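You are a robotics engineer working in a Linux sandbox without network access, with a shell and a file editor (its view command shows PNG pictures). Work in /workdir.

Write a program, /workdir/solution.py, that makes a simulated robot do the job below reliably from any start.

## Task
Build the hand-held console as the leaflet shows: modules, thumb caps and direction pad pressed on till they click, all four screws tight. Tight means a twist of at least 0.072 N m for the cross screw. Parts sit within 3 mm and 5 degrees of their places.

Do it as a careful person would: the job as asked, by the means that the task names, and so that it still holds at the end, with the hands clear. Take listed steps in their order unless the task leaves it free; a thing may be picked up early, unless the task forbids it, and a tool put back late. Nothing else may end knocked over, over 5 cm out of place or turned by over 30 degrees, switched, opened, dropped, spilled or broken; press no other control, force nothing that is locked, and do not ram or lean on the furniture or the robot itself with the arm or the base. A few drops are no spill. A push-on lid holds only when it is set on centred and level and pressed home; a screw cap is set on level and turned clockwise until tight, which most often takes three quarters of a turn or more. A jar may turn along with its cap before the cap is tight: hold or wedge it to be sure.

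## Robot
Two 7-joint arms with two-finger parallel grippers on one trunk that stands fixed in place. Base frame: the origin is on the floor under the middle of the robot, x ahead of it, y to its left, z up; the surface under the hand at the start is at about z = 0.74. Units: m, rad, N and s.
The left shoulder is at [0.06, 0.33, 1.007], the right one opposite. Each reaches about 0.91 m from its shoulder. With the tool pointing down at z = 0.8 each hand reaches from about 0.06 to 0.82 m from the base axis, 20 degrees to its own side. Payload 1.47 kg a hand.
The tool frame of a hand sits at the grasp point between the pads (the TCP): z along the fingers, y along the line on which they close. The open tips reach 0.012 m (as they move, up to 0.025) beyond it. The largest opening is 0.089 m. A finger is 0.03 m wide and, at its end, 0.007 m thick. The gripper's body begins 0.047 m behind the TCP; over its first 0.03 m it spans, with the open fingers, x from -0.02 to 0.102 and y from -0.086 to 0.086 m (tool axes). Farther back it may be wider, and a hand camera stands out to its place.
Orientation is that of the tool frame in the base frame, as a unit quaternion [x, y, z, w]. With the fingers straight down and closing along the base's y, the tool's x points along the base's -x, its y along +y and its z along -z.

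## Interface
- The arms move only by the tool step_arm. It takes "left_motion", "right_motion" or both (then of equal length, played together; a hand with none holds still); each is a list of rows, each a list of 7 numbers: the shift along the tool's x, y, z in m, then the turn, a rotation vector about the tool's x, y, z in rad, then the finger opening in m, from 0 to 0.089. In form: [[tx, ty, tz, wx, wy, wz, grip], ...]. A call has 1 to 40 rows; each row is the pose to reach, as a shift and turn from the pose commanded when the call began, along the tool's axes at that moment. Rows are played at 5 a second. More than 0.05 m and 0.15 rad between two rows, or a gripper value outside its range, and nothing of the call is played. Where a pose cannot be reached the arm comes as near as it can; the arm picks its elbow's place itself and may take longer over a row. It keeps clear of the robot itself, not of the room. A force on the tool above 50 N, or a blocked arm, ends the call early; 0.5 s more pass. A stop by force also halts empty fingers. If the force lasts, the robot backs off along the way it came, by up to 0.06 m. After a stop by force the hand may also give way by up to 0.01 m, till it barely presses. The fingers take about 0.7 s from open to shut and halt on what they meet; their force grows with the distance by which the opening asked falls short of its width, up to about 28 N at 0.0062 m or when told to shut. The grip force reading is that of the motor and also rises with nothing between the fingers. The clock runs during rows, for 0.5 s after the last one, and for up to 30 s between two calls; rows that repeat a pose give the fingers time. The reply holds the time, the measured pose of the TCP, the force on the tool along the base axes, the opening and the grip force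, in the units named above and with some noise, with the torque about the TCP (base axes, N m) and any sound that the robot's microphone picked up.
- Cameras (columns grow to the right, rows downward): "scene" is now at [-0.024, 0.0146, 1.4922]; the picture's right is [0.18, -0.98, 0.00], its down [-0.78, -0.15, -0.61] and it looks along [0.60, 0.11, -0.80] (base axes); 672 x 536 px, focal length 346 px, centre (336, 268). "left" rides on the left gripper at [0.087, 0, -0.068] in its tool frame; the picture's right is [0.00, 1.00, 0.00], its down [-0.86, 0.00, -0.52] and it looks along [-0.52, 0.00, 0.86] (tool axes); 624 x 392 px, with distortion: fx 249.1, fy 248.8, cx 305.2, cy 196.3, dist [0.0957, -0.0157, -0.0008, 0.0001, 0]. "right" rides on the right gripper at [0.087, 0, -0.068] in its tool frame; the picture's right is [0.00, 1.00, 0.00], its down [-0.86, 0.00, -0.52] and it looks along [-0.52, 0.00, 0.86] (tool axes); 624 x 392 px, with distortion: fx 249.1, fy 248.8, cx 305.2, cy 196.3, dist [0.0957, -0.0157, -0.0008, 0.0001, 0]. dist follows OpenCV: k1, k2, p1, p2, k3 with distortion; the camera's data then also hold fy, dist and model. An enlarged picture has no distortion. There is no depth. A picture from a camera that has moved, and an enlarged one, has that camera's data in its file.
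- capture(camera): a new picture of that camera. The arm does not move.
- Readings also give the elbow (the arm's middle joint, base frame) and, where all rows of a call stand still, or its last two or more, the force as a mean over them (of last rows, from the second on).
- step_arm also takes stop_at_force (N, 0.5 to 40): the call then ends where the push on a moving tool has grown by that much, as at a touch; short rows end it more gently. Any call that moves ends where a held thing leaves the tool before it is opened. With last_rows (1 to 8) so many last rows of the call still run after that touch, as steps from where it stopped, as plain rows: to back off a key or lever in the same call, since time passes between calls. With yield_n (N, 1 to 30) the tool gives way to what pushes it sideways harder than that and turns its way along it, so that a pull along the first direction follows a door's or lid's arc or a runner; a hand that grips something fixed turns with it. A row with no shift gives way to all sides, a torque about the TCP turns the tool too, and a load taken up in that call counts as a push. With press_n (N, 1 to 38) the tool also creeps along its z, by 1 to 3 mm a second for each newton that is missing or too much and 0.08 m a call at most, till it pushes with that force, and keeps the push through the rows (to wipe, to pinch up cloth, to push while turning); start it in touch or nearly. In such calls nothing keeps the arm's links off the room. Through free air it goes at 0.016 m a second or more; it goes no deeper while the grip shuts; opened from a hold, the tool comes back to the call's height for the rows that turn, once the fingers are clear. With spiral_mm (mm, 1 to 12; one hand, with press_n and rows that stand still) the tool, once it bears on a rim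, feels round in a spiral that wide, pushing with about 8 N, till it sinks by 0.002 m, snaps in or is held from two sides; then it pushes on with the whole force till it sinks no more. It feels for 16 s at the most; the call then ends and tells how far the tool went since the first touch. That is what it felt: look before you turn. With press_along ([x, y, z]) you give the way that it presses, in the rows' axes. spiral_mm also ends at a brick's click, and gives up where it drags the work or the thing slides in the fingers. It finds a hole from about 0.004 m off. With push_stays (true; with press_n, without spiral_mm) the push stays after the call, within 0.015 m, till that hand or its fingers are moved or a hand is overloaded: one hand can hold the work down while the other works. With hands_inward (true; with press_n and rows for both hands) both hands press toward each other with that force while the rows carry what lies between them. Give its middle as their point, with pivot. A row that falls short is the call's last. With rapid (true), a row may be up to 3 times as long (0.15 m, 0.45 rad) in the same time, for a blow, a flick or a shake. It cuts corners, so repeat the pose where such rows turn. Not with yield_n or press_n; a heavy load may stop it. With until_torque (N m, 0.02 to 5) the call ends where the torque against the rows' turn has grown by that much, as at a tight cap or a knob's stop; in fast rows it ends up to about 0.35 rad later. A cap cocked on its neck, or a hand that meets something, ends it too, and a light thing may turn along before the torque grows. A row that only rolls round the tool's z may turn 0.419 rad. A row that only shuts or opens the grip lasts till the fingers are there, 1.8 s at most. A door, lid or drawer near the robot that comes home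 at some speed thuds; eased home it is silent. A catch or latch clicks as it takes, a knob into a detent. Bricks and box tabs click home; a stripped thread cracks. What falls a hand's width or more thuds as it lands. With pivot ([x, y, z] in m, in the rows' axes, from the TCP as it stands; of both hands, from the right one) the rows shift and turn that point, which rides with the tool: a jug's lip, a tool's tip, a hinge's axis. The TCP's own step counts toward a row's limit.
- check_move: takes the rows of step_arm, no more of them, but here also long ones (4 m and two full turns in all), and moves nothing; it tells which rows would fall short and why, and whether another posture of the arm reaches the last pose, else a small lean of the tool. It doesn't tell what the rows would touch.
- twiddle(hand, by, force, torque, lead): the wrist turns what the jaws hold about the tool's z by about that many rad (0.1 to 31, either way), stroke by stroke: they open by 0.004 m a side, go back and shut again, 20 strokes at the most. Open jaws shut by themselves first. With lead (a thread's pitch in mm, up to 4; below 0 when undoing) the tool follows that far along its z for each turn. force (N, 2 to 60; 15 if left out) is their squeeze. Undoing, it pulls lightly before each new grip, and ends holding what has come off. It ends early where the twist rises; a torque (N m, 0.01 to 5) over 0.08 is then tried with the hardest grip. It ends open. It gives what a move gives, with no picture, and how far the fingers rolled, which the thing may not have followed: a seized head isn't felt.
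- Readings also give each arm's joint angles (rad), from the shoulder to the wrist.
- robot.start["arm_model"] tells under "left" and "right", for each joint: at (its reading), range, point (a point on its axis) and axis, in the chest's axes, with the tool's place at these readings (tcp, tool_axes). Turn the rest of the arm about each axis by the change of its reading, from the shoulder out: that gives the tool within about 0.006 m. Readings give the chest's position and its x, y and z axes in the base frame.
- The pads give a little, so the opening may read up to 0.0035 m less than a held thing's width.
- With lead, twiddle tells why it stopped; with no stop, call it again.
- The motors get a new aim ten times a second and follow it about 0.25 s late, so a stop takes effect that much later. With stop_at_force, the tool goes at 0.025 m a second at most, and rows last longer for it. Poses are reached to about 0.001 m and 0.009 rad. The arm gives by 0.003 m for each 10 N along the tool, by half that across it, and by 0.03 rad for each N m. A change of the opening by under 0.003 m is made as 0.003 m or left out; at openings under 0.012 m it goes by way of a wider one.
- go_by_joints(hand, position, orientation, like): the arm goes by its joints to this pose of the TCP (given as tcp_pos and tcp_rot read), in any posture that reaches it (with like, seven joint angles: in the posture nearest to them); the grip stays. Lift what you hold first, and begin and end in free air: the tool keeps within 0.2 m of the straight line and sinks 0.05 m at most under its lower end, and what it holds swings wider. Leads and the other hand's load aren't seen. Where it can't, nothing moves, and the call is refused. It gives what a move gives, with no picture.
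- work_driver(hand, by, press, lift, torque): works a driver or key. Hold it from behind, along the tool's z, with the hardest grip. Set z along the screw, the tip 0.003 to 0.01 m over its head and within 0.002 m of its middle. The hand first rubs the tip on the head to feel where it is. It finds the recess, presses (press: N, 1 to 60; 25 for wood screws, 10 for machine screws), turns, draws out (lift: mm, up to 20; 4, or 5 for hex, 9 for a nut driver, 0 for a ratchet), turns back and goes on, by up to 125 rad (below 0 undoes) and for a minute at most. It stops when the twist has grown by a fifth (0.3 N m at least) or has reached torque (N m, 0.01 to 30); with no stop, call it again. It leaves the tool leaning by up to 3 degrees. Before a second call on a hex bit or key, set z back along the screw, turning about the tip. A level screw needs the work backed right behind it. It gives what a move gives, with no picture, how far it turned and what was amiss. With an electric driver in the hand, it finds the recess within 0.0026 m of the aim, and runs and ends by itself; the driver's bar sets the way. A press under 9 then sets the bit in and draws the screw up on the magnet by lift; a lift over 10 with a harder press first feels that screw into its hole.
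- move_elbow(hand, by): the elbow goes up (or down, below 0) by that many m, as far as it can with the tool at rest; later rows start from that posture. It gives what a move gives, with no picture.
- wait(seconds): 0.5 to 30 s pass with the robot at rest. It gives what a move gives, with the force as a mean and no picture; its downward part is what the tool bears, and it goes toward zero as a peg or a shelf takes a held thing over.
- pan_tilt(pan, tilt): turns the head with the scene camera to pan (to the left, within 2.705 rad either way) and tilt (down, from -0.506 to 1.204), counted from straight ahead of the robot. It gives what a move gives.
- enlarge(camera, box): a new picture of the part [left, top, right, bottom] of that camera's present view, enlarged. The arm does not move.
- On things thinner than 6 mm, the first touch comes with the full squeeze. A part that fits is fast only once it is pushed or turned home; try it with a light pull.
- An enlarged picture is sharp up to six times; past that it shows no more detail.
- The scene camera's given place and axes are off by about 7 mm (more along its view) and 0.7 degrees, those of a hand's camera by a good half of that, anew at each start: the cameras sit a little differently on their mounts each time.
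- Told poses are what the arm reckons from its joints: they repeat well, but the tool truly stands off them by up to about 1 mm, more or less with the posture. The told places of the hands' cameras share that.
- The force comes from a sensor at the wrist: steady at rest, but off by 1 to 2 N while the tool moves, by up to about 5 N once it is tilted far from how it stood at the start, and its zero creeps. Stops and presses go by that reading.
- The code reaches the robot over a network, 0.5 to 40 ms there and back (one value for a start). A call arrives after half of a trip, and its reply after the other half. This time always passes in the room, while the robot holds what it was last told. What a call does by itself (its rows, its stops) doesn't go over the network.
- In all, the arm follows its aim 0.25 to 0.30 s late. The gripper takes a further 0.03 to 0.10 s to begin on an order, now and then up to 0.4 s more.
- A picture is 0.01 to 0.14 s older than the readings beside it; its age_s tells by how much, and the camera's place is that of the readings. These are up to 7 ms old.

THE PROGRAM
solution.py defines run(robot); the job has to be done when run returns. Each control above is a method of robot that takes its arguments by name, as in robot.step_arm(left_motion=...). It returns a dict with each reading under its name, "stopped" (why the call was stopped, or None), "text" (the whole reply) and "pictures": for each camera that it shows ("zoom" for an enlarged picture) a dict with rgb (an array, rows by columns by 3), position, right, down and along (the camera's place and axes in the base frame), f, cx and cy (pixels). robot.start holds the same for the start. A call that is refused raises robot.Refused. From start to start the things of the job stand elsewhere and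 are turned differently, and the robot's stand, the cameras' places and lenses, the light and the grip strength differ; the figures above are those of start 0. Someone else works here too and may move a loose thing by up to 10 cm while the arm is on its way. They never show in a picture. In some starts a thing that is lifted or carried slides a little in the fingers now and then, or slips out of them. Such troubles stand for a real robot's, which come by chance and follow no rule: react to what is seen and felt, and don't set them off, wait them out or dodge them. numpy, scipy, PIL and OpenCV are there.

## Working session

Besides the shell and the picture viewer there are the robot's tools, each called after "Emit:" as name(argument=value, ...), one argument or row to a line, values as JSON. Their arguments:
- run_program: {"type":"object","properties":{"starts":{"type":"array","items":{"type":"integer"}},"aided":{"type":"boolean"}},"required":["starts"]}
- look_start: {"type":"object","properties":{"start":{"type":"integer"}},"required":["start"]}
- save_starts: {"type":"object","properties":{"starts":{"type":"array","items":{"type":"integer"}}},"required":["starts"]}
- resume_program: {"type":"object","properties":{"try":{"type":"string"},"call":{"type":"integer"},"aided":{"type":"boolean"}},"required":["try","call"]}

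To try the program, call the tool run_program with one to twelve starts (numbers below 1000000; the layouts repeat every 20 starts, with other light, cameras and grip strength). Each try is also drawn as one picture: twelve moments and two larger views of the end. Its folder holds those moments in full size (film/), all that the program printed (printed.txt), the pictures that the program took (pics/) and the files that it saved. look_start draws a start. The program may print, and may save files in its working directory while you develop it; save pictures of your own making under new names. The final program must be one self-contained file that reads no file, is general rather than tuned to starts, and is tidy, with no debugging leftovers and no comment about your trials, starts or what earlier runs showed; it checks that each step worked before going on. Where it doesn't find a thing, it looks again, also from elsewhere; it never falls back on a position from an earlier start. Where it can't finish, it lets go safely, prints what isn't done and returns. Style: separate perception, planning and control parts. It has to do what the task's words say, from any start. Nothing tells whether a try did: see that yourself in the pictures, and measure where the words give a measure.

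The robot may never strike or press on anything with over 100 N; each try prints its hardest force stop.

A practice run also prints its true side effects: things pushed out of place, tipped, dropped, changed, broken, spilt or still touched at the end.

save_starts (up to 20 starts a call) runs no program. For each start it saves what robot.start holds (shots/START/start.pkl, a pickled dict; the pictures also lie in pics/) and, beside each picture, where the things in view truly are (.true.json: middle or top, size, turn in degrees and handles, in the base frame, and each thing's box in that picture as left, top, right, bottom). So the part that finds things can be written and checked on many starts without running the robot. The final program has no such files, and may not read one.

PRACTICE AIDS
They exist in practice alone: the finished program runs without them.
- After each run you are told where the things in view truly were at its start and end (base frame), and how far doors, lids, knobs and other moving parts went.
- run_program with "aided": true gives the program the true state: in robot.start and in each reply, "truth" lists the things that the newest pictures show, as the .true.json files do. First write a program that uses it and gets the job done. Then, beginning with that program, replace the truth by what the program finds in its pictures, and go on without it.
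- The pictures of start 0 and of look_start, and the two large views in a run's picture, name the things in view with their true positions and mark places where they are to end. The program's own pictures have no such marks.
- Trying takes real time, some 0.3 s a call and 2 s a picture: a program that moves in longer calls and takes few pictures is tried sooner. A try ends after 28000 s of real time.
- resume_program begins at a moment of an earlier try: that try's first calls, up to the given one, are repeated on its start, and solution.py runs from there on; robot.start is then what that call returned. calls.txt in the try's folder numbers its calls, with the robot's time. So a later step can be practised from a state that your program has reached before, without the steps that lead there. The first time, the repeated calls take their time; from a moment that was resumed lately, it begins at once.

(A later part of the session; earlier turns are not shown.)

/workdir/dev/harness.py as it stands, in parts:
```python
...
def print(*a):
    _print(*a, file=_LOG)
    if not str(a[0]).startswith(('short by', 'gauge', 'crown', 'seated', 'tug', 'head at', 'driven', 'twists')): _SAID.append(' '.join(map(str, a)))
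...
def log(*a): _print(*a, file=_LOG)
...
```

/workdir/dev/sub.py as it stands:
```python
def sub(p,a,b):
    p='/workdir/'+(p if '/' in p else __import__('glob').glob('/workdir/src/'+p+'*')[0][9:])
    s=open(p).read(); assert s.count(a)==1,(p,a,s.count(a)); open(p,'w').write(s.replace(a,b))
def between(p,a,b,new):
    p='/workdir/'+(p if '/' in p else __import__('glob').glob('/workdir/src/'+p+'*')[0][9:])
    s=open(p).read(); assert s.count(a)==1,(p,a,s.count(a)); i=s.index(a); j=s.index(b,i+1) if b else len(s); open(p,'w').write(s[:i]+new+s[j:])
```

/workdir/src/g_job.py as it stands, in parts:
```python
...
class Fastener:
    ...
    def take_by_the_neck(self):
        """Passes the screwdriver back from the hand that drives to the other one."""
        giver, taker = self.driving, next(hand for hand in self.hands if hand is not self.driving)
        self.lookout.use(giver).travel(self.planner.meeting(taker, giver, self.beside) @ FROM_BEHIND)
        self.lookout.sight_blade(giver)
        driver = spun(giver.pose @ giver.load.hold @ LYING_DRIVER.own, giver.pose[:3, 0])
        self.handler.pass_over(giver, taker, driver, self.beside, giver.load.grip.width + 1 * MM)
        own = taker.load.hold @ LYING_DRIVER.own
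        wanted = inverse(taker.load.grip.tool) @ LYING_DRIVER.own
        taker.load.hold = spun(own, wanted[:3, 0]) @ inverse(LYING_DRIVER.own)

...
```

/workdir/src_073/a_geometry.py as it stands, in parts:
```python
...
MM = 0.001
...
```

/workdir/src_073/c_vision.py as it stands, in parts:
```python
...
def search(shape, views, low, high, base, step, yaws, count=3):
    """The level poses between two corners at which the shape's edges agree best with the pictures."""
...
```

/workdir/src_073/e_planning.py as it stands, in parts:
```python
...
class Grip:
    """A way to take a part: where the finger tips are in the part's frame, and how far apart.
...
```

```bash
cd /workdir; ./ln 073_start119 1185 1238 170 | grep -v "^>" | cut -c1-175; ./ln 073_start117 1962 1977 170 | grep -v "^>"
```

```text
 #1008 t1178 go_b l [0.37 0.18 -0.02 2.04 -0.08 0.65 0.33] p [591.9 141. 922.6] F [1.2 0.2 -0.3] M [-30. 140. 40.] w88.8 g0 
 #1009 t1179 go_b l [0.05 -0.33 0. 2.48 -0.1 0.82 0.46] p [462.3 320.5 948.5] F [1.1 -0.1 -0.7] M [30. 140. 80.] w88.8 g0 
 #1010 t1181 go_b l [-0.53 -0.6 -0. 2.58 -0.05 1.07 0.27] p [332.8 499.7 974.5] F [0.9 -0.1 -0.9] M [30. 120. 70.] w88.8 g0 
 #1011 t1183 go_b l [-1.19 -0.33 0. 2.27 0. 1.2 0.01] p [201.5 680.1 1001.] F [0.7 0. -1.] M [0. 130. 70.] w88.8 g0 
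 #1012 t1184 step l 2x[0 89.] p [202.3 679.2 1000.8] F [1. -0.1 -1.1] M [0. 150. 60.] w88.8 g0 
 #1013 t1186 go_b r [-0.12 -0.17 0.01 2.4 -0.11 0.8 -0.27] p [479.4 -390. 919.2] F [0.1 -0.6 0.] M [80. 20. 20.] w88.8 g0 
 #1014 t1188 go_b r [0.15 0.3 0.02 1.99 -0.14 0.68 -0.67] p [618.4 -247. 876.9] F [-0.2 -1. -0.4] M [130. -40. 40.] w88.8 g0 
 #1015 t1190 go_b r [0.32 0.88 0.02 1.2 -0.11 0.8 -1.27] p [757.6 -102.6 835.5] F [0. -1. 0.2] M [140. 0. 40.] w88.8 g0 
 #1016 t1192 step r 2x[0 36.3] p [757.5 -102. 835.2] F [0.1 -0.8 0.] M [120. 10. 40.] w36.0 g0 
 track screwdriver [1017, 1018] (765.7 -64.4 741.9 yaw 95.4) q0.79 s134 moved [0.89 -0.76 1.58 0. 0. 6.57]
 #1019 t1195 step r 2x[51.15 6.02 -0.02 0.4 0.71 -3.68 36.3] p [758.1 -50.8 836.6] F [-0.1 -0.6 -0.2] M [80. -20. 30.] w36.0 g0 
 #1020 t1196 step r 2x[-0.01 -5.15 19.23 -0.08 0.65 -1.58 36.3] sf5 p [758.7 -50.5 816.6] F [0.2 -0.7 -0.3] M [100. 20. 40.] w36.0 g0 
 settle_fit screwdriver [1017, 1018, 1021, 1022] (765.9 -64.5 741.0 yaw 95.4) q0.59 s204 moved [-0.17 -0.17 -0.88 0. 0. -0.66]
 settle_fit screwdriver [1021, 1022] (765.4 -63.9 741.6 yaw 95.0) q0.61 s106 moved [0.7 0.42 0.58 0. 0. -6.15]
 #1023 t1198 step r 2x[0.24 -11.58 -2.64 0.83 0.65 -0.78 36.3] sf6 p [746.7 -51.3 816.1] F [0. -0.8 -0.3] M [110. 0. 40.] w36.0 g0 
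 #1024 t1204 step r 30x[-0.09 0.04 44.4 0.07 -0.3 0.75 36.3] sf3.5 p [758.5 -50.4 773.5] F [-0.3 -0.4 -0.1] M [50. -40. 30.] w36.0 g0 
 #1025 t1206 step r 4x[0 19.] p [758.6 -50.3 773.9] F [-0.1 -0.6 0.4] M [110. -10. 40.] w29.6 g25 
setback: the fingers did not close on the screwdriver
 #1026 t1207 step r 2x[0 37.6] p [758.6 -50.3 773.9] F [0.1 -1. -0.2] M [130. 20. 50.] w37.2 g0 
 #1027 t1209 step r 5x[-0. -0. -12. 0. 0. 0. 37.6] p [755.7 -50.6 785.5] F [0. -0.8 -0.2] M [110. 0. 40.] w37.2 g0 
 #1028 t1210 step r 4x[0.01 13.93 -50.32 0. 0. 0. 37.6] p [755.5 -50.6 836.4] F [0.3 -0.8 -0.7] M [100. 30. 40.] w37.2 g0 
 #1029 t1212 go_b r [0.5 0.23 0.04 2.14 -0.05 0.46 -0.68] p [543.1 -42.6 879.2] F [-0.1 -0.5 -0.3] M [80. -20. 20.] w37.2 g0 
 #1030 t1214 go_b r [0.81 -0.4 0.01 2.71 0. 0.46 0.01] p [332.8 -36.9 921.9] F [0.1 -0.5 -0.3] M [70. 20. 10.] w37.2 g0 
 #1031 t1215 step r 2x[0 89.] p [332.9 -36.6 922.] F [-0.2 -0.7 -0.3] M [110. -10. 10.] w88.8 g0 
 track front shell [1032, 1033] (373.1 5.5 753.4 yaw -85.9 tilt 0.1) q0.78 s355 moved [-0.34 1.06 -1.86 -1.39 1.67 0.71]
 #1034 t1218 go_b r [0.37 0.58 -0.01 1.56 0.02 0.62 -0.01] p [712.6 -86.5 900.6] F [-0.3 -0.6 0.] M [100. -40. 30.] w88.8 g0 
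 #1035 t1219 step r 2x[0 89.] p [712.1 -86.1 900.7] F [-0.2 -0.7 -0.3] M [100. -30. 30.] w88.8 g0 
 recognise screwdriver [1036, 1037] (766.1 -65.3 738.6 yaw 95.6) q0.85 s366 rating 0.85 moved 
 best_turn screwdriver [1038, 1039] (766.2 -65.3 739.0 yaw 95.8) q0.88 s275 rating 0.88 moved [0.08 -0.02 0.45 0. 0. 3.86]
 #1040 t1222 go_b r [0.32 0.89 0.02 1.18 -0.1 0.81 -1.28] p [759.4 -102. 834.1] F [-0.3 -0.9 0.] M [130. -30. 40.] w88.8 g0 
 #1041 t1223 step r 2x[0 36.3] p [759.4 -102. 834.1] F [-0.2 -0.9 0.] M [120. -20. 50.] w35.6 g0 
 track screwdriver [1042, 1043] (765.7 -64.7 741.2 yaw 95.9) q0.75 s129 moved [0.57 0.43 2.16 0. 0. 1.91]
 #1044 t1226 step r 2x[50.84 5.16 -2.29 -1.71 1.22 -2.2 36.3] p [758.4 -51.9 836.6] F [-0.3 -1.1 0.] M [150. -40. 40.] w35.6 g0 
 #1045 t1228 step r 3x[0.29 -5.43 19.75 1.26 0.28 -0.81 36.3] sf5 p [758.1 -51.1 816.8] F [-0.4 -0.6 0.] M [80. -50. 30.] w35.6 g0 
 settle_fit screwdriver [1042, 1043, 1046, 1047] (765.8 -64.7 740.8 yaw 96.0) q0.63 s218 moved [-0.01 -0.11 -0.38 0. 0. 1.18]
 settle_fit screwdriver [1046, 1047] (766.2 -65.2 739.7 yaw 96.3) q0.73 s129 moved [-0.47 -0.38 -1.11 0. 0. 4.79]
 #1048 t1229 step r 2x[0.02 -11.26 -2.59 1.74 0.16 -2.56 36.3] sf6 p [746.2 -52.3 815.8] F [-0.1 -1.1 -0.1] M [150. -10. 50.] w35.6 g0 
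 #1049 t1236 step r 30x[-0.02 0.19 44.41 -0.98 -0.95 0.81 36.3] sf3.5 p [758.3 -50.7 773.7] F [-0.1 -0.4 -0.2] M [50. -20. 20.] w35.6 g0 
 #1050 t1238 step r 4x[0 19.] p [758.4 -50.7 774.] F [0. -0.8 0.2] M [110. -40. 50.] w29.2 g27 
 #1051 t1239 step r 4x[0. 1.59 -5.78 0. 0. 0. 19.] sf8 p [758.5 -50.9 779.] F [-0.1 -1. -1.2] M [140. -10. 40.] w29.2 g27 
 #1052 t1241 step r 5x[0.03 15.96 -57.99 0. 0. 0. 19.] p [758.6 -51.3 833.5] F [-0.3 -0.8 -0.3] M [110. -50. 40.] w18.4 g0 STOP5
setback: the screwdriver slipped out of the fingers
 #1808 t2133 go_b r [0.08 0.86 0.03 1.21 -0.04 0.93 -1.45] p [763. -264.5 831.9] F [0.6 -0.7 0.2] M [130. 120. 0.] w88.8 g0 
 #1809 t2134 step r 2x[0 37.5] p [762.7 -264.4 831.6] F [0.9 -0.6 -0.1] M [100. 150. 10.] w37.6 g0 
 track screwdriver [1810, 1811] (770.1 -228.8 740.5 yaw 89.6) q0.76 s130 moved [0.32 -0.16 1.59 0. 0. -0.02]
 #1812 t2137 step r 2x[49.96 3.97 -2.88 -1.63 -0.91 1.65 37.5] p [766.5 -215. 834.7] F [1.1 -0.9 -0.1] M [160. 160. 10.] w37.6 g0 
 #1813 t2138 step r 3x[0.15 -3.19 21.08 -0.13 0.61 0.82 37.5] sf5 p [766.7 -214.6 813.5] F [0.6 -0.6 0.2] M [110. 120. 0.] w37.6 g0 
 settle_fit screwdriver [1810, 1811, 1814, 1815] (770.2 -229.1 739.7 yaw 89.6) q0.67 s242 moved [-0.29 -0.08 -0.74 0. 0. 0.1]
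 settle_fit screwdriver [1814, 1815] (769.9 -229.3 739.4 yaw 89.3) q0.67 s125 moved [-0.17 0.28 -0.26 0. 0. -5.53]
 #1816 t2140 step r 2x[-0.79 -6.21 -0.36 0.04 -0.2 0.28 37.5] sf6 p [760.6 -215.1 813.5] F [0.4 -0.7 0.3] M [120. 70. 0.] w37.6 g0 
 #1817 t2146 step r 29x[-0.07 -0.04 43.02 -0.07 -0.17 0.18 37.5] sf3.5 p [766.9 -215.6 770.7] F [0.6 -0.7 0.1] M [120. 120. 0.] w37.6 g0 
 #1818 t2148 step r 5x[0 19.] p [766.9 -215.6 770.9] F [0.4 -0.6 -0.2] M [120. 90. 0.] w28.3 g24 
 #1819 t2149 step r 3x[0. 0.9 -5.93 0. 0. 0. 19.] sf8 p [766.8 -215.4 776.8] F [0.5 -0.8 -0.8] M [140. 100. 10.] w28.3 g25 
 #1820 t2151 step r 5x[0.02 9.04 -59.84 0. 0. 0. 19.] p [766.1 -214.7 836.5] F [0.8 -0.8 0.2] M [150. 140. 10.] w18.9 g0 STOP5
setback: the screwdriver slipped out of the fingers
```

```bash
cd /workdir; ./ln 073_start114 650 830 200 | grep -E "gauge|short|held_fit|tug|track|settle_fit" | cut -c1-140 | head -48
```

```text
 held_fit screw [550] (305.9 156.4 819.4 yaw 172.0 tilt 70.7) q0.73 s27 moved [-1.18 -0.19 0.09 -4.14 -7.35 -11.55]
 track front shell [551, 552] (331.1 37.4 753.8 yaw -101.7 tilt 0.2) q0.94 s34 moved [1.34 -1.76 0.23 -1.12 2.97 -8.91]
 held_fit screw [555] (303.8 155.3 798.6 yaw 162.1 tilt 77.5) q0.76 s28 moved [-2.24 0.2 -1.26 6.63 107.25 16.1]
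 settle_fit front shell [551, 552, 556, 557] (331.4 37.5 754.4 yaw -101.6 tilt 0.2) q0.96 s47 moved [-0.09 0.25 0.61 -0.46 0.78 0.69]
> gauge_screw right screw [666s]
gauge -1.757207071066351
 held_fit screw [563] (305.6 148.7 795.5 yaw 151.0 tilt 82.8) q0.84 s24 moved [-1.93 0.07 -0.96 2.2 93.18 4.74]
short by 3.16
short by 3.16
tug 0.09999999999999998
 held_fit screw [575] (330.5 153.4 835.1 yaw 169.4 tilt 71.4) q0.79 s19 moved [-0.56 0.17 -0.06 -2.15 5.27 -4.05]
 track front shell [576, 577] (331.2 37.3 754.3 yaw -101.6 tilt 0.1) q0.90 s37 moved [0.21 -0.16 -0.13 -2.09 0.11 1.32]
 held_fit screw [580] (304.1 155.0 799.7 yaw 168.4 tilt 71.5) q0.86 s24 moved [0.93 -0.24 -0.01 0.15 0.53 0.23]
 settle_fit front shell [576, 577, 581, 582] (331.2 37.4 754.2 yaw -101.4 tilt 0.1) q0.90 s44 moved [-0.07 0.04 -0.11 -0.21 0.27 2.09]
> gauge_screw right screw [686s]
gauge 1.3677089478689592
 held_fit screw [588] (305.4 148.5 793.6 yaw 169.2 tilt 71.5) q0.86 s22 moved [0.05 -0.01 -0. -2.2 0.12 -3.83]
short by 2.62
short by 2.62
tug 0.0
 held_fit screw [600] (329.5 153.8 835.0 yaw 169.2 tilt 71.4) q0.73 s17 moved [-0.77 0.03 0. -0.1 -0.05 -0.17]
 track front shell [601, 602] (331.2 37.4 753.9 yaw -101.5 tilt 0.1) q0.83 s34 moved [-0.03 -0.07 -0.24 -0.49 1.25 -0.5]
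 held_fit screw [605] (302.9 155.6 798.5 yaw 168.5 tilt 71.1) q0.77 s22 moved [0.74 0.03 0.05 2.69 -4.07 4.97]
 settle_fit front shell [601, 602, 606, 607] (331.1 37.4 753.8 yaw -101.5 tilt 0.1) q0.85 s40 moved [0.01 -0.06 -0.1 -0.08 0.33 -0.21]
> gauge_screw right screw [706s]
gauge -0.32086609566494423
 held_fit screw [613] (303.9 149.1 794.0 yaw 169.0 tilt 71.0) q0.88 s21 moved [0.11 0. 0.04 -2.1 -3.29 -3.46]
short by 3.5
short by 3.5
tug 0.1
 held_fit screw [624] (330.4 153.9 834.1 yaw 169.2 tilt 71.5) q0.73 s18 moved [-0.8 0.02 -0.03 -0.8 2.55 -1.59]
 track front shell [625, 626] (331.2 37.5 753.9 yaw -101.5 tilt 0.1) q0.91 s39 moved [-0.08 0.08 0.05 -1.29 2.16 0.07]
 held_fit screw [629] (304.9 155.4 798.3 yaw 167.9 tilt 71.6) q0.79 s19 moved [-0.09 0.03 -0.01 1.38 0.63 2.37]
 settle_fit front shell [625, 626, 630, 631] (331.2 37.5 753.8 yaw -101.5 tilt 0.2) q0.84 s42 moved [0.01 -0.03 -0.09 -0.06 0.22 0.29]
> gauge_screw right screw [727s]
gauge -0.5330976400982346
 held_fit screw [637] (305.9 147.7 794.0 yaw 166.3 tilt 71.6) q0.74 s17 moved [0.11 -0.73 -0.01 4.31 0.61 7.49]
short by 3.55
short by 3.55
tug 0.0
 held_fit screw [648] (330.2 154.3 833.8 yaw 169.8 tilt 71.3) q0.77 s18 moved [-0.44 0.2 -0.01 -3.25 0.57 -5.7]
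 track front shell [649, 650] (331.3 37.5 753.8 yaw -101.5 tilt 0.2) q0.93 s42 moved [-0.04 0.17 0.01 -1.76 1.94 -0.48]
 held_fit screw [653] (303.9 157.4 798.4 yaw 169.5 tilt 71.5) q0.79 s19 moved [0.16 0.59 -0.04 -0.76 2.87 -1.5]
 settle_fit front shell [649, 650, 654, 655] (331.1 37.5 753.6 yaw -101.6 tilt 0.2) q0.90 s50 moved [0.06 -0.22 -0.18 -0.19 0.14 -1.62]
> gauge_screw right screw [745s]
gauge -0.027365138700580216
 held_fit screw [661] (304.6 150.4 795.5 yaw 169.8 tilt 71.4) q0.85 s20 moved [1.14 -0.08 0.01 -0.73 -1. -1.21]
short by 4.37
```

```bash
cd /workdir; sed -n '138,185p' src/e_planning.py; grep -n "BY_THE_NECK =" -B1 -A4 src/e_planning.py; sed -n '301,313p' src/b_models.py; python3 - <<'EOF'
import re,glob
for run in sorted(glob.glob('/workdir/runs/07[13]_*')+glob.glob('/workdir/runs/059_*')):
    L=open(run+'/log.txt').read().split('\n')
    for i,l in enumerate(L):
        if l.startswith('> pick screwdriver'):
            seg=L[i:i+22]; j=next((k for k,s in enumerate(seg) if re.search(r'step . \dx\[[ 0.]+19\.?\s*\]',s)),None)
            if j is None: print(run[-12:],l[:60],'?'); continue
            p=re.search(r'p \[([^\]]*)\].* w([\d.]+)',seg[j]); sb=[s for s in seg[j:j+6] if 'setback' in s]
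            ws=[re.search(r' w([\d.]+) g',s).group(1) for s in seg[j:j+6] if re.search(r' w([\d.]+) g',s)]
            print(run[14:17],run[23:],re.search(r'gcost [\d.]+',l).group(0),' '.join(p.group(1).split()),ws[:4],sb[0][9:40] if sb else '')
EOF
```

```text
        return self.crowding(tool, width) == 0


class Grip:
    """A way to take a part: where the finger tips are in the part's frame, and how far apart.

    At a yaw of zero the fingers close along the part's y. A lean turns the tool about that line, a roll across it.
    `edge` is how far from the middle of the fingers' ends the part is taken, `axle` the height of a lying round part.
    In a `bearing` grip the fingers' ends are set on the part. `rest` is the part's pose over a place on the bench
    at which it is laid down, `leeway` how far short of the grip the fingers may be stopped, and `shortfall` by how
    much their opening may read less than the width.
    """

    def __init__(self, x, y, tips, yaw, width, play=12, edge=0, lean=0.0, roll=0.0, axle=None, risk=0.0, bearing=False,
                 shortfall=3.6):
        self.tips, self.width, self.bearing, self.shortfall = tips * MM, width * MM, bearing, shortfall * MM
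        self.rest, self.leeway = np.eye(4), max(1.2 * MM, 3.2 * MM - self.tips)
        self.opening = min(WIDE_OPEN, self.width + play * MM)
        self.cost = risk + 2 * float(np.hypot(lean, roll))
        tool = (flat(x * MM, y * MM, 0, yaw) @ DOWN @ turn_y(lean) @ turn_x(roll)
                @ shift(-edge * MM, 0, -finger_reach(self.width)))
        lack = self.tips - apply(tool, np.r_[finger_points(self.width), finger_points(self.opening)])[:, 2].min()
        aside = 0.0 if axle is None else (axle * MM - lack) * np.tan(roll)
        self.tool = shift(z=lack) @ turn_z(yaw) @ shift(y=aside) @ turn_z(-yaw) @ tool

    def footprint(self):
        """Points of the part's frame that the fingers sweep or lean over, with a margin."""
        ys = np.linspace(self.width / 2, self.opening / 2 + 0.0095, 12)
        return apply(self.tool, [(x, side * y, finger_reach(self.width) - back) for x in np.linspace(-0.017, 0.017, 24)
                                 for y in ys for side in (-1, 1) for back in (0, 0, 0.012)])


class OddGrip(Grip):
    """A grip on a part that has fallen. It is laid down as near to its proper attitude as the hand can lean
    while the gripper's body keeps the given headroom over the bench."""

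    ATTITUDES = np.array([DOWN @ turn_y(lean) @ turn_x(roll)
                          for lean in np.arange(-25, 37) * 0.03 for roll in np.arange(-4, 5) * 0.08])

    def __init__(self, shape, tool, width, opening, bite, cost, headroom):
        self.tool, self.width, self.opening, self.bearing = tool, width, opening, False
        self.leeway, self.shortfall = max(1.2 * MM, bite - 2 * MM), min(7 * MM, 0.65 * width)
        hold, ups = inverse(tool), self.ATTITUDES[:, 2, :3].T
        part, fingers, body = ((points @ ups).min(axis=0) for points in (apply(hold, shape.hull), finger_points(opening), BODY))
        floors = np.minimum(part, fingers - 0.5 * MM)
        misses = np.abs(np.arccos(np.clip((hold @ shape.own)[:3, 2] @ ups, -1, 1)) - tilt_of(shape.own))
        costs = 3 * misses + 10 * np.clip(misses - 1.3, 0, 0.6) + 80 * (part - floors) + 0.4 * np.arccos(-ups[2])
        costs[body - floors < headroom + 0.5 * MM] = np.inf
343-ROLLS = (0, 0.15, -0.15, 0.27, -0.27, 0.38, -0.38)
344:BY_THE_NECK = [Grip(15, 0, 2 - 3 * abs(roll), 0, 27, 12 - 10 * abs(roll), roll=roll, axle=12.3) for roll in ROLLS]
345-BY_THE_SHAFT = [Grip(x, 0, 1.7 - 3 * abs(roll), yaw, 6, 8, lean=lean, roll=roll, axle=11.3 + x / 15.5, risk=1 - x / 30)
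346-                for x in (-22, -45) for yaw in (0, np.pi) for roll in ROLLS for lean in (0, 0.3, -0.3) if not (lean and roll)]
347-BY_THE_FINS = [Grip(0, 0, 7.6, yaw, 20, bearing=True) for yaw in (0, np.pi)]
348-BY_THE_CAPACITORS = [Grip(-0.7, 3, 7.6, yaw, 6.9, bearing=True) for yaw in (0, np.pi)]
DRIVER_TIP = -103.3 * MM
BLADE_RIM = outline_circle(0, 0, 6, -87.7, OUTWARD, 3, least=20)
BLADE_FLANKS = [[(-103, 1.2), (-101.5, 2.4), (-99, 2.9), (-88, 2.9)], [(-87, 3), (-6, 3)]]
HANDLE_FLANK = [(0, 10), (1.5, 11.8), (4.5, 13), (9, 13.1), (15, 12.3), (23, 12.5), (30, 13.8), (40, 15.5), (50, 16.2),
                (86, 16.5), (92, 16.2), (96, 15), (99, 12.3), (101, 8.5)]
DRIVER_SOLIDS = [cylinder(0, 0, 5.6, -98, 0), cylinder(0, 0, 23.6, 2, 36), cylinder(0, 0, 29.5, 38, 93)]
BLADE = Turned("blade", (6, 6, 103), BLADE_RIM, BLADE_FLANKS, 2.5, DRIVER_SOLIDS)
DRIVER = Turned(
    "screwdriver", (33, 33, 205),
    BLADE_RIM + outline_circle(0, 0, 24.6, 23.4, OUTWARD) + outline_circle(0, 0, 32, 85.7, OUTWARD),
    BLADE_FLANKS + [HANDLE_FLANK], 2.5, DRIVER_SOLIDS)
LYING_DRIVER = Lying(DRIVER, shift(z=11.3 * MM) @ turn_y(np.radians(86.3)), (205, 33, 32),
                     [box(-52, 0, 100, 6, 0, 14), box(50, 0, 104, 32, 0, 31)], "yellow")Traceback (most recent call last):
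  File "<stdin>", line 10, in <module>
AttributeError: 'NoneType' object has no attribute 'group'
```

```bash
cd /workdir; python3 - <<'EOF'
import re,glob
for run in sorted(glob.glob('/workdir/runs/07[135]_*')+glob.glob('/workdir/runs/059_*')):
    L=open(run+'/log.txt').read().split('\n')
    for i,l in enumerate(L):
        if l.startswith('> pick screwdriver'):
            seg=L[i:i+24]; j=next((k for k,s in enumerate(seg) if re.search(r'step . \dx\[[ 0.]+19\.?\s*\]',s)),None)
            if j is None: print(run[14:],l[:60],'?'); continue
            p=re.search(r'p \[([^\]]*)\].* w([\d.]+)',seg[j]); sb=[s for s in seg[j:j+6] if 'setback' in s]
            ws=[re.search(r' w([\d.]+) g',s).group(1) for s in seg[j:j+6] if re.search(r' w([\d.]+) g',s)]
            g=re.search(r'gcost [\d.]+',l); z=[re.search(r'\(\S+ \S+ (\S+)',s).group(1) for s in seg[:j] if 'settle_fit' in s]
            print(run[14:17],run[23:],g.group(0) if g else '',' '.join(p.group(1).split()),z[:1],ws[:4],sb[0][9:40] if sb else '')
EOF
```

```text
059 24  704.2 -72.8 767.5 ['739.7'] ['28.4', '28.4', '28.4', '28.4'] 
059 41  701.5 -122.2 775.2 ['742.6'] ['28.8', '28.8', '28.8', '28.8'] 
059 42  739. -187.5 767.6 ['738.5'] ['28.1', '28.1', '28.1', '28.1'] 
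059 43  735.9 -61.1 772.2 ['741.4'] ['29.3', '29.3', '29.3', '29.3'] 
059 53  778.8 -76. 774.5 ['740.9'] ['28.8', '28.8', '28.8', '28.8'] 
059 56  781.2 -233.8 770.9 ['740.9'] ['29.2', '29.2', '29.2', '29.2'] 
059 57  759.5 -214.9 771.1 ['740.3'] ['29.3', '29.3', '29.3', '29.3'] 
059 58  804. -150.7 775.2 ['741.7'] ['28.4', '28.4', '28.4', '28.4'] 
059 69  799.3 -170.2 775.8 ['742.3'] ['28.8', '28.8', '28.8', '28.8'] 
071 100 gcost 0.00 719.7 -139.9 767. ['738.8'] ['28.5', '28.5', '28.5', '28.5'] 
071 101 gcost 0.30 707.8 -122.6 770.7 ['740.1'] ['29.3', '29.3', '29.3', '29.3'] 
071 102 gcost 0.00 738.7 -186.2 767.4 ['739.6'] ['28.4', '28.4', '28.4', '28.4'] 
071 103 gcost 0.30 735.7 -60.7 771.5 ['740.6'] ['29.2', '29.2', '29.2', '29.2'] 
071 104 gcost 0.00 704.2 -74.3 767.6 ['739.2'] ['28.1', '28.1', '28.1', '28.1'] 
071 105 gcost 0.54 783.5 -304.7 772.5 ['739.9'] ['28.7', '28.7', '28.7', '0.0'] the screwdriver slipped out of 
071 105 gcost 0.76 801.1 -306.4 771.5 ['737.8'] ['28.1', '28.1', '28.1', '28.1'] 
071 106 gcost 0.54 727.4 -213.9 773.4 ['741.2'] ['29.2', '29.2', '29.2', '29.2'] 
071 107 gcost 0.76 790.5 -82.4 775.8 ['741.8'] ['28.8', '28.8', '28.8', '28.8'] 
071 108 gcost 0.30 718.9 -179.4 771. ['740.2'] ['29.3', '29.3', '29.3', '29.3'] 
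071 109 gcost 0.76 799.2 -168.8 776.9 ['742.8'] ['28.7', '28.4', '28.4', '28.4'] 
071 110 gcost 0.00 715.7 -136. 767.5 ['739.5'] ['27.9', '27.9', '27.9', '27.9'] 
071 111 gcost 0.00 704.6 -207.6 767.1 ['739.3'] ['28.4', '28.4', '28.4', '28.4'] 
073 112 gcost 0.00 717.5 -150.3 767.5 ['739.7'] ['28.4', '28.4', '28.4', '28.4'] 
073 113 gcost 0.76 779.4 -78.1 774.6 ['740.6'] ['28.3', '28.3', '28.3', '28.3'] 
073 114 gcost 0.00 703.8 -198.9 767.5 ['739.2'] ['28.8', '28.8', '28.8', '28.8'] 
073 115 gcost 0.00 713.6 -111. 767.6 ['740.2'] ['28.3', '28.3', '28.3', '28.3'] 
073 116 gcost 0.30 751.1 -231.9 774.5 ['743.7'] ['29.2', '28.8', '28.8', '28.8'] 
073 117 gcost 0.30 766.9 -215.6 770.9 ['739.7'] ['28.3', '28.3', '18.9'] the screwdriver slipped out of 
073 117 gcost 0.76 791.8 -211.8 776. ['741.5'] ['28.3', '28.3', '28.3', '28.3'] 
073 118 gcost 0.76 802.6 -148.3 775. ['741.3'] ['28.7', '28.7', '28.7', '28.7'] 
073 118 gcost 0.00 462.4 105.4 767.2 ['740.5'] ['28.4', '28.4', '28.4', '28.4'] 
073 119 gcost 0.54 758.6 -50.3 773.9 ['741.0'] ['29.6', '37.2', '37.2'] the fingers did not close on th
073 119 gcost 0.54 758.4 -50.7 774. ['740.8'] ['29.2', '29.2', '18.4'] the screwdriver slipped out of 
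073 119 gcost 0.76 793.7 -46. 775.7 ['741.9'] ['28.8', '28.8', '28.8', '28.8'] 
073 120 gcost 0.00 719.5 -140.5 767.9 ['739.7'] ['28.4', '28.4', '28.4', '28.4'] 
073 121 gcost 0.00 711.3 -124.5 768.5 ['739.7'] ['28.4', '28.4', '28.4', '28.4'] 
073 122 gcost 0.00 738.6 -185.7 767.4 ['739.1'] ['28.8', '28.8', '28.8', '28.8'] 
073 123 gcost 0.30 735.7 -59.8 771. ['740.8'] ['29.3', '29.3', '29.3', '29.3'] 
075 118 gcost 0.00 459.3 201.9 767.5 ['740.9'] ['28.7', '28.7', '28.7', '28.7'] 
075 118 gcost 0.76 465.4 117.1 775.4 ['741.6'] ['28.4', '28.4', '28.4', '28.4'] 
```

```bash
cd /workdir; cat > /tmp/e4.py <<'EOF'
exec(open('dev/sub.py').read())
sub('e_', 'Grip(15, 0, 2 - 3 * abs(roll), 0, 27, 12 - 10 * abs(roll), roll=roll, axle=12.3)', 'Grip(15, 0, 2 - 3 * abs(roll), 0, 28.5, 10.5 - 10 * abs(roll), roll=roll, axle=12.3)')
sub('g_', 'self.beside, giver.load.grip.width + 1 * MM)', 'self.beside, giver.load.grip.width)')
EOF
python3 /tmp/e4.py; ./mk m1; cp -r src src_076
```

```text
(no output)
```

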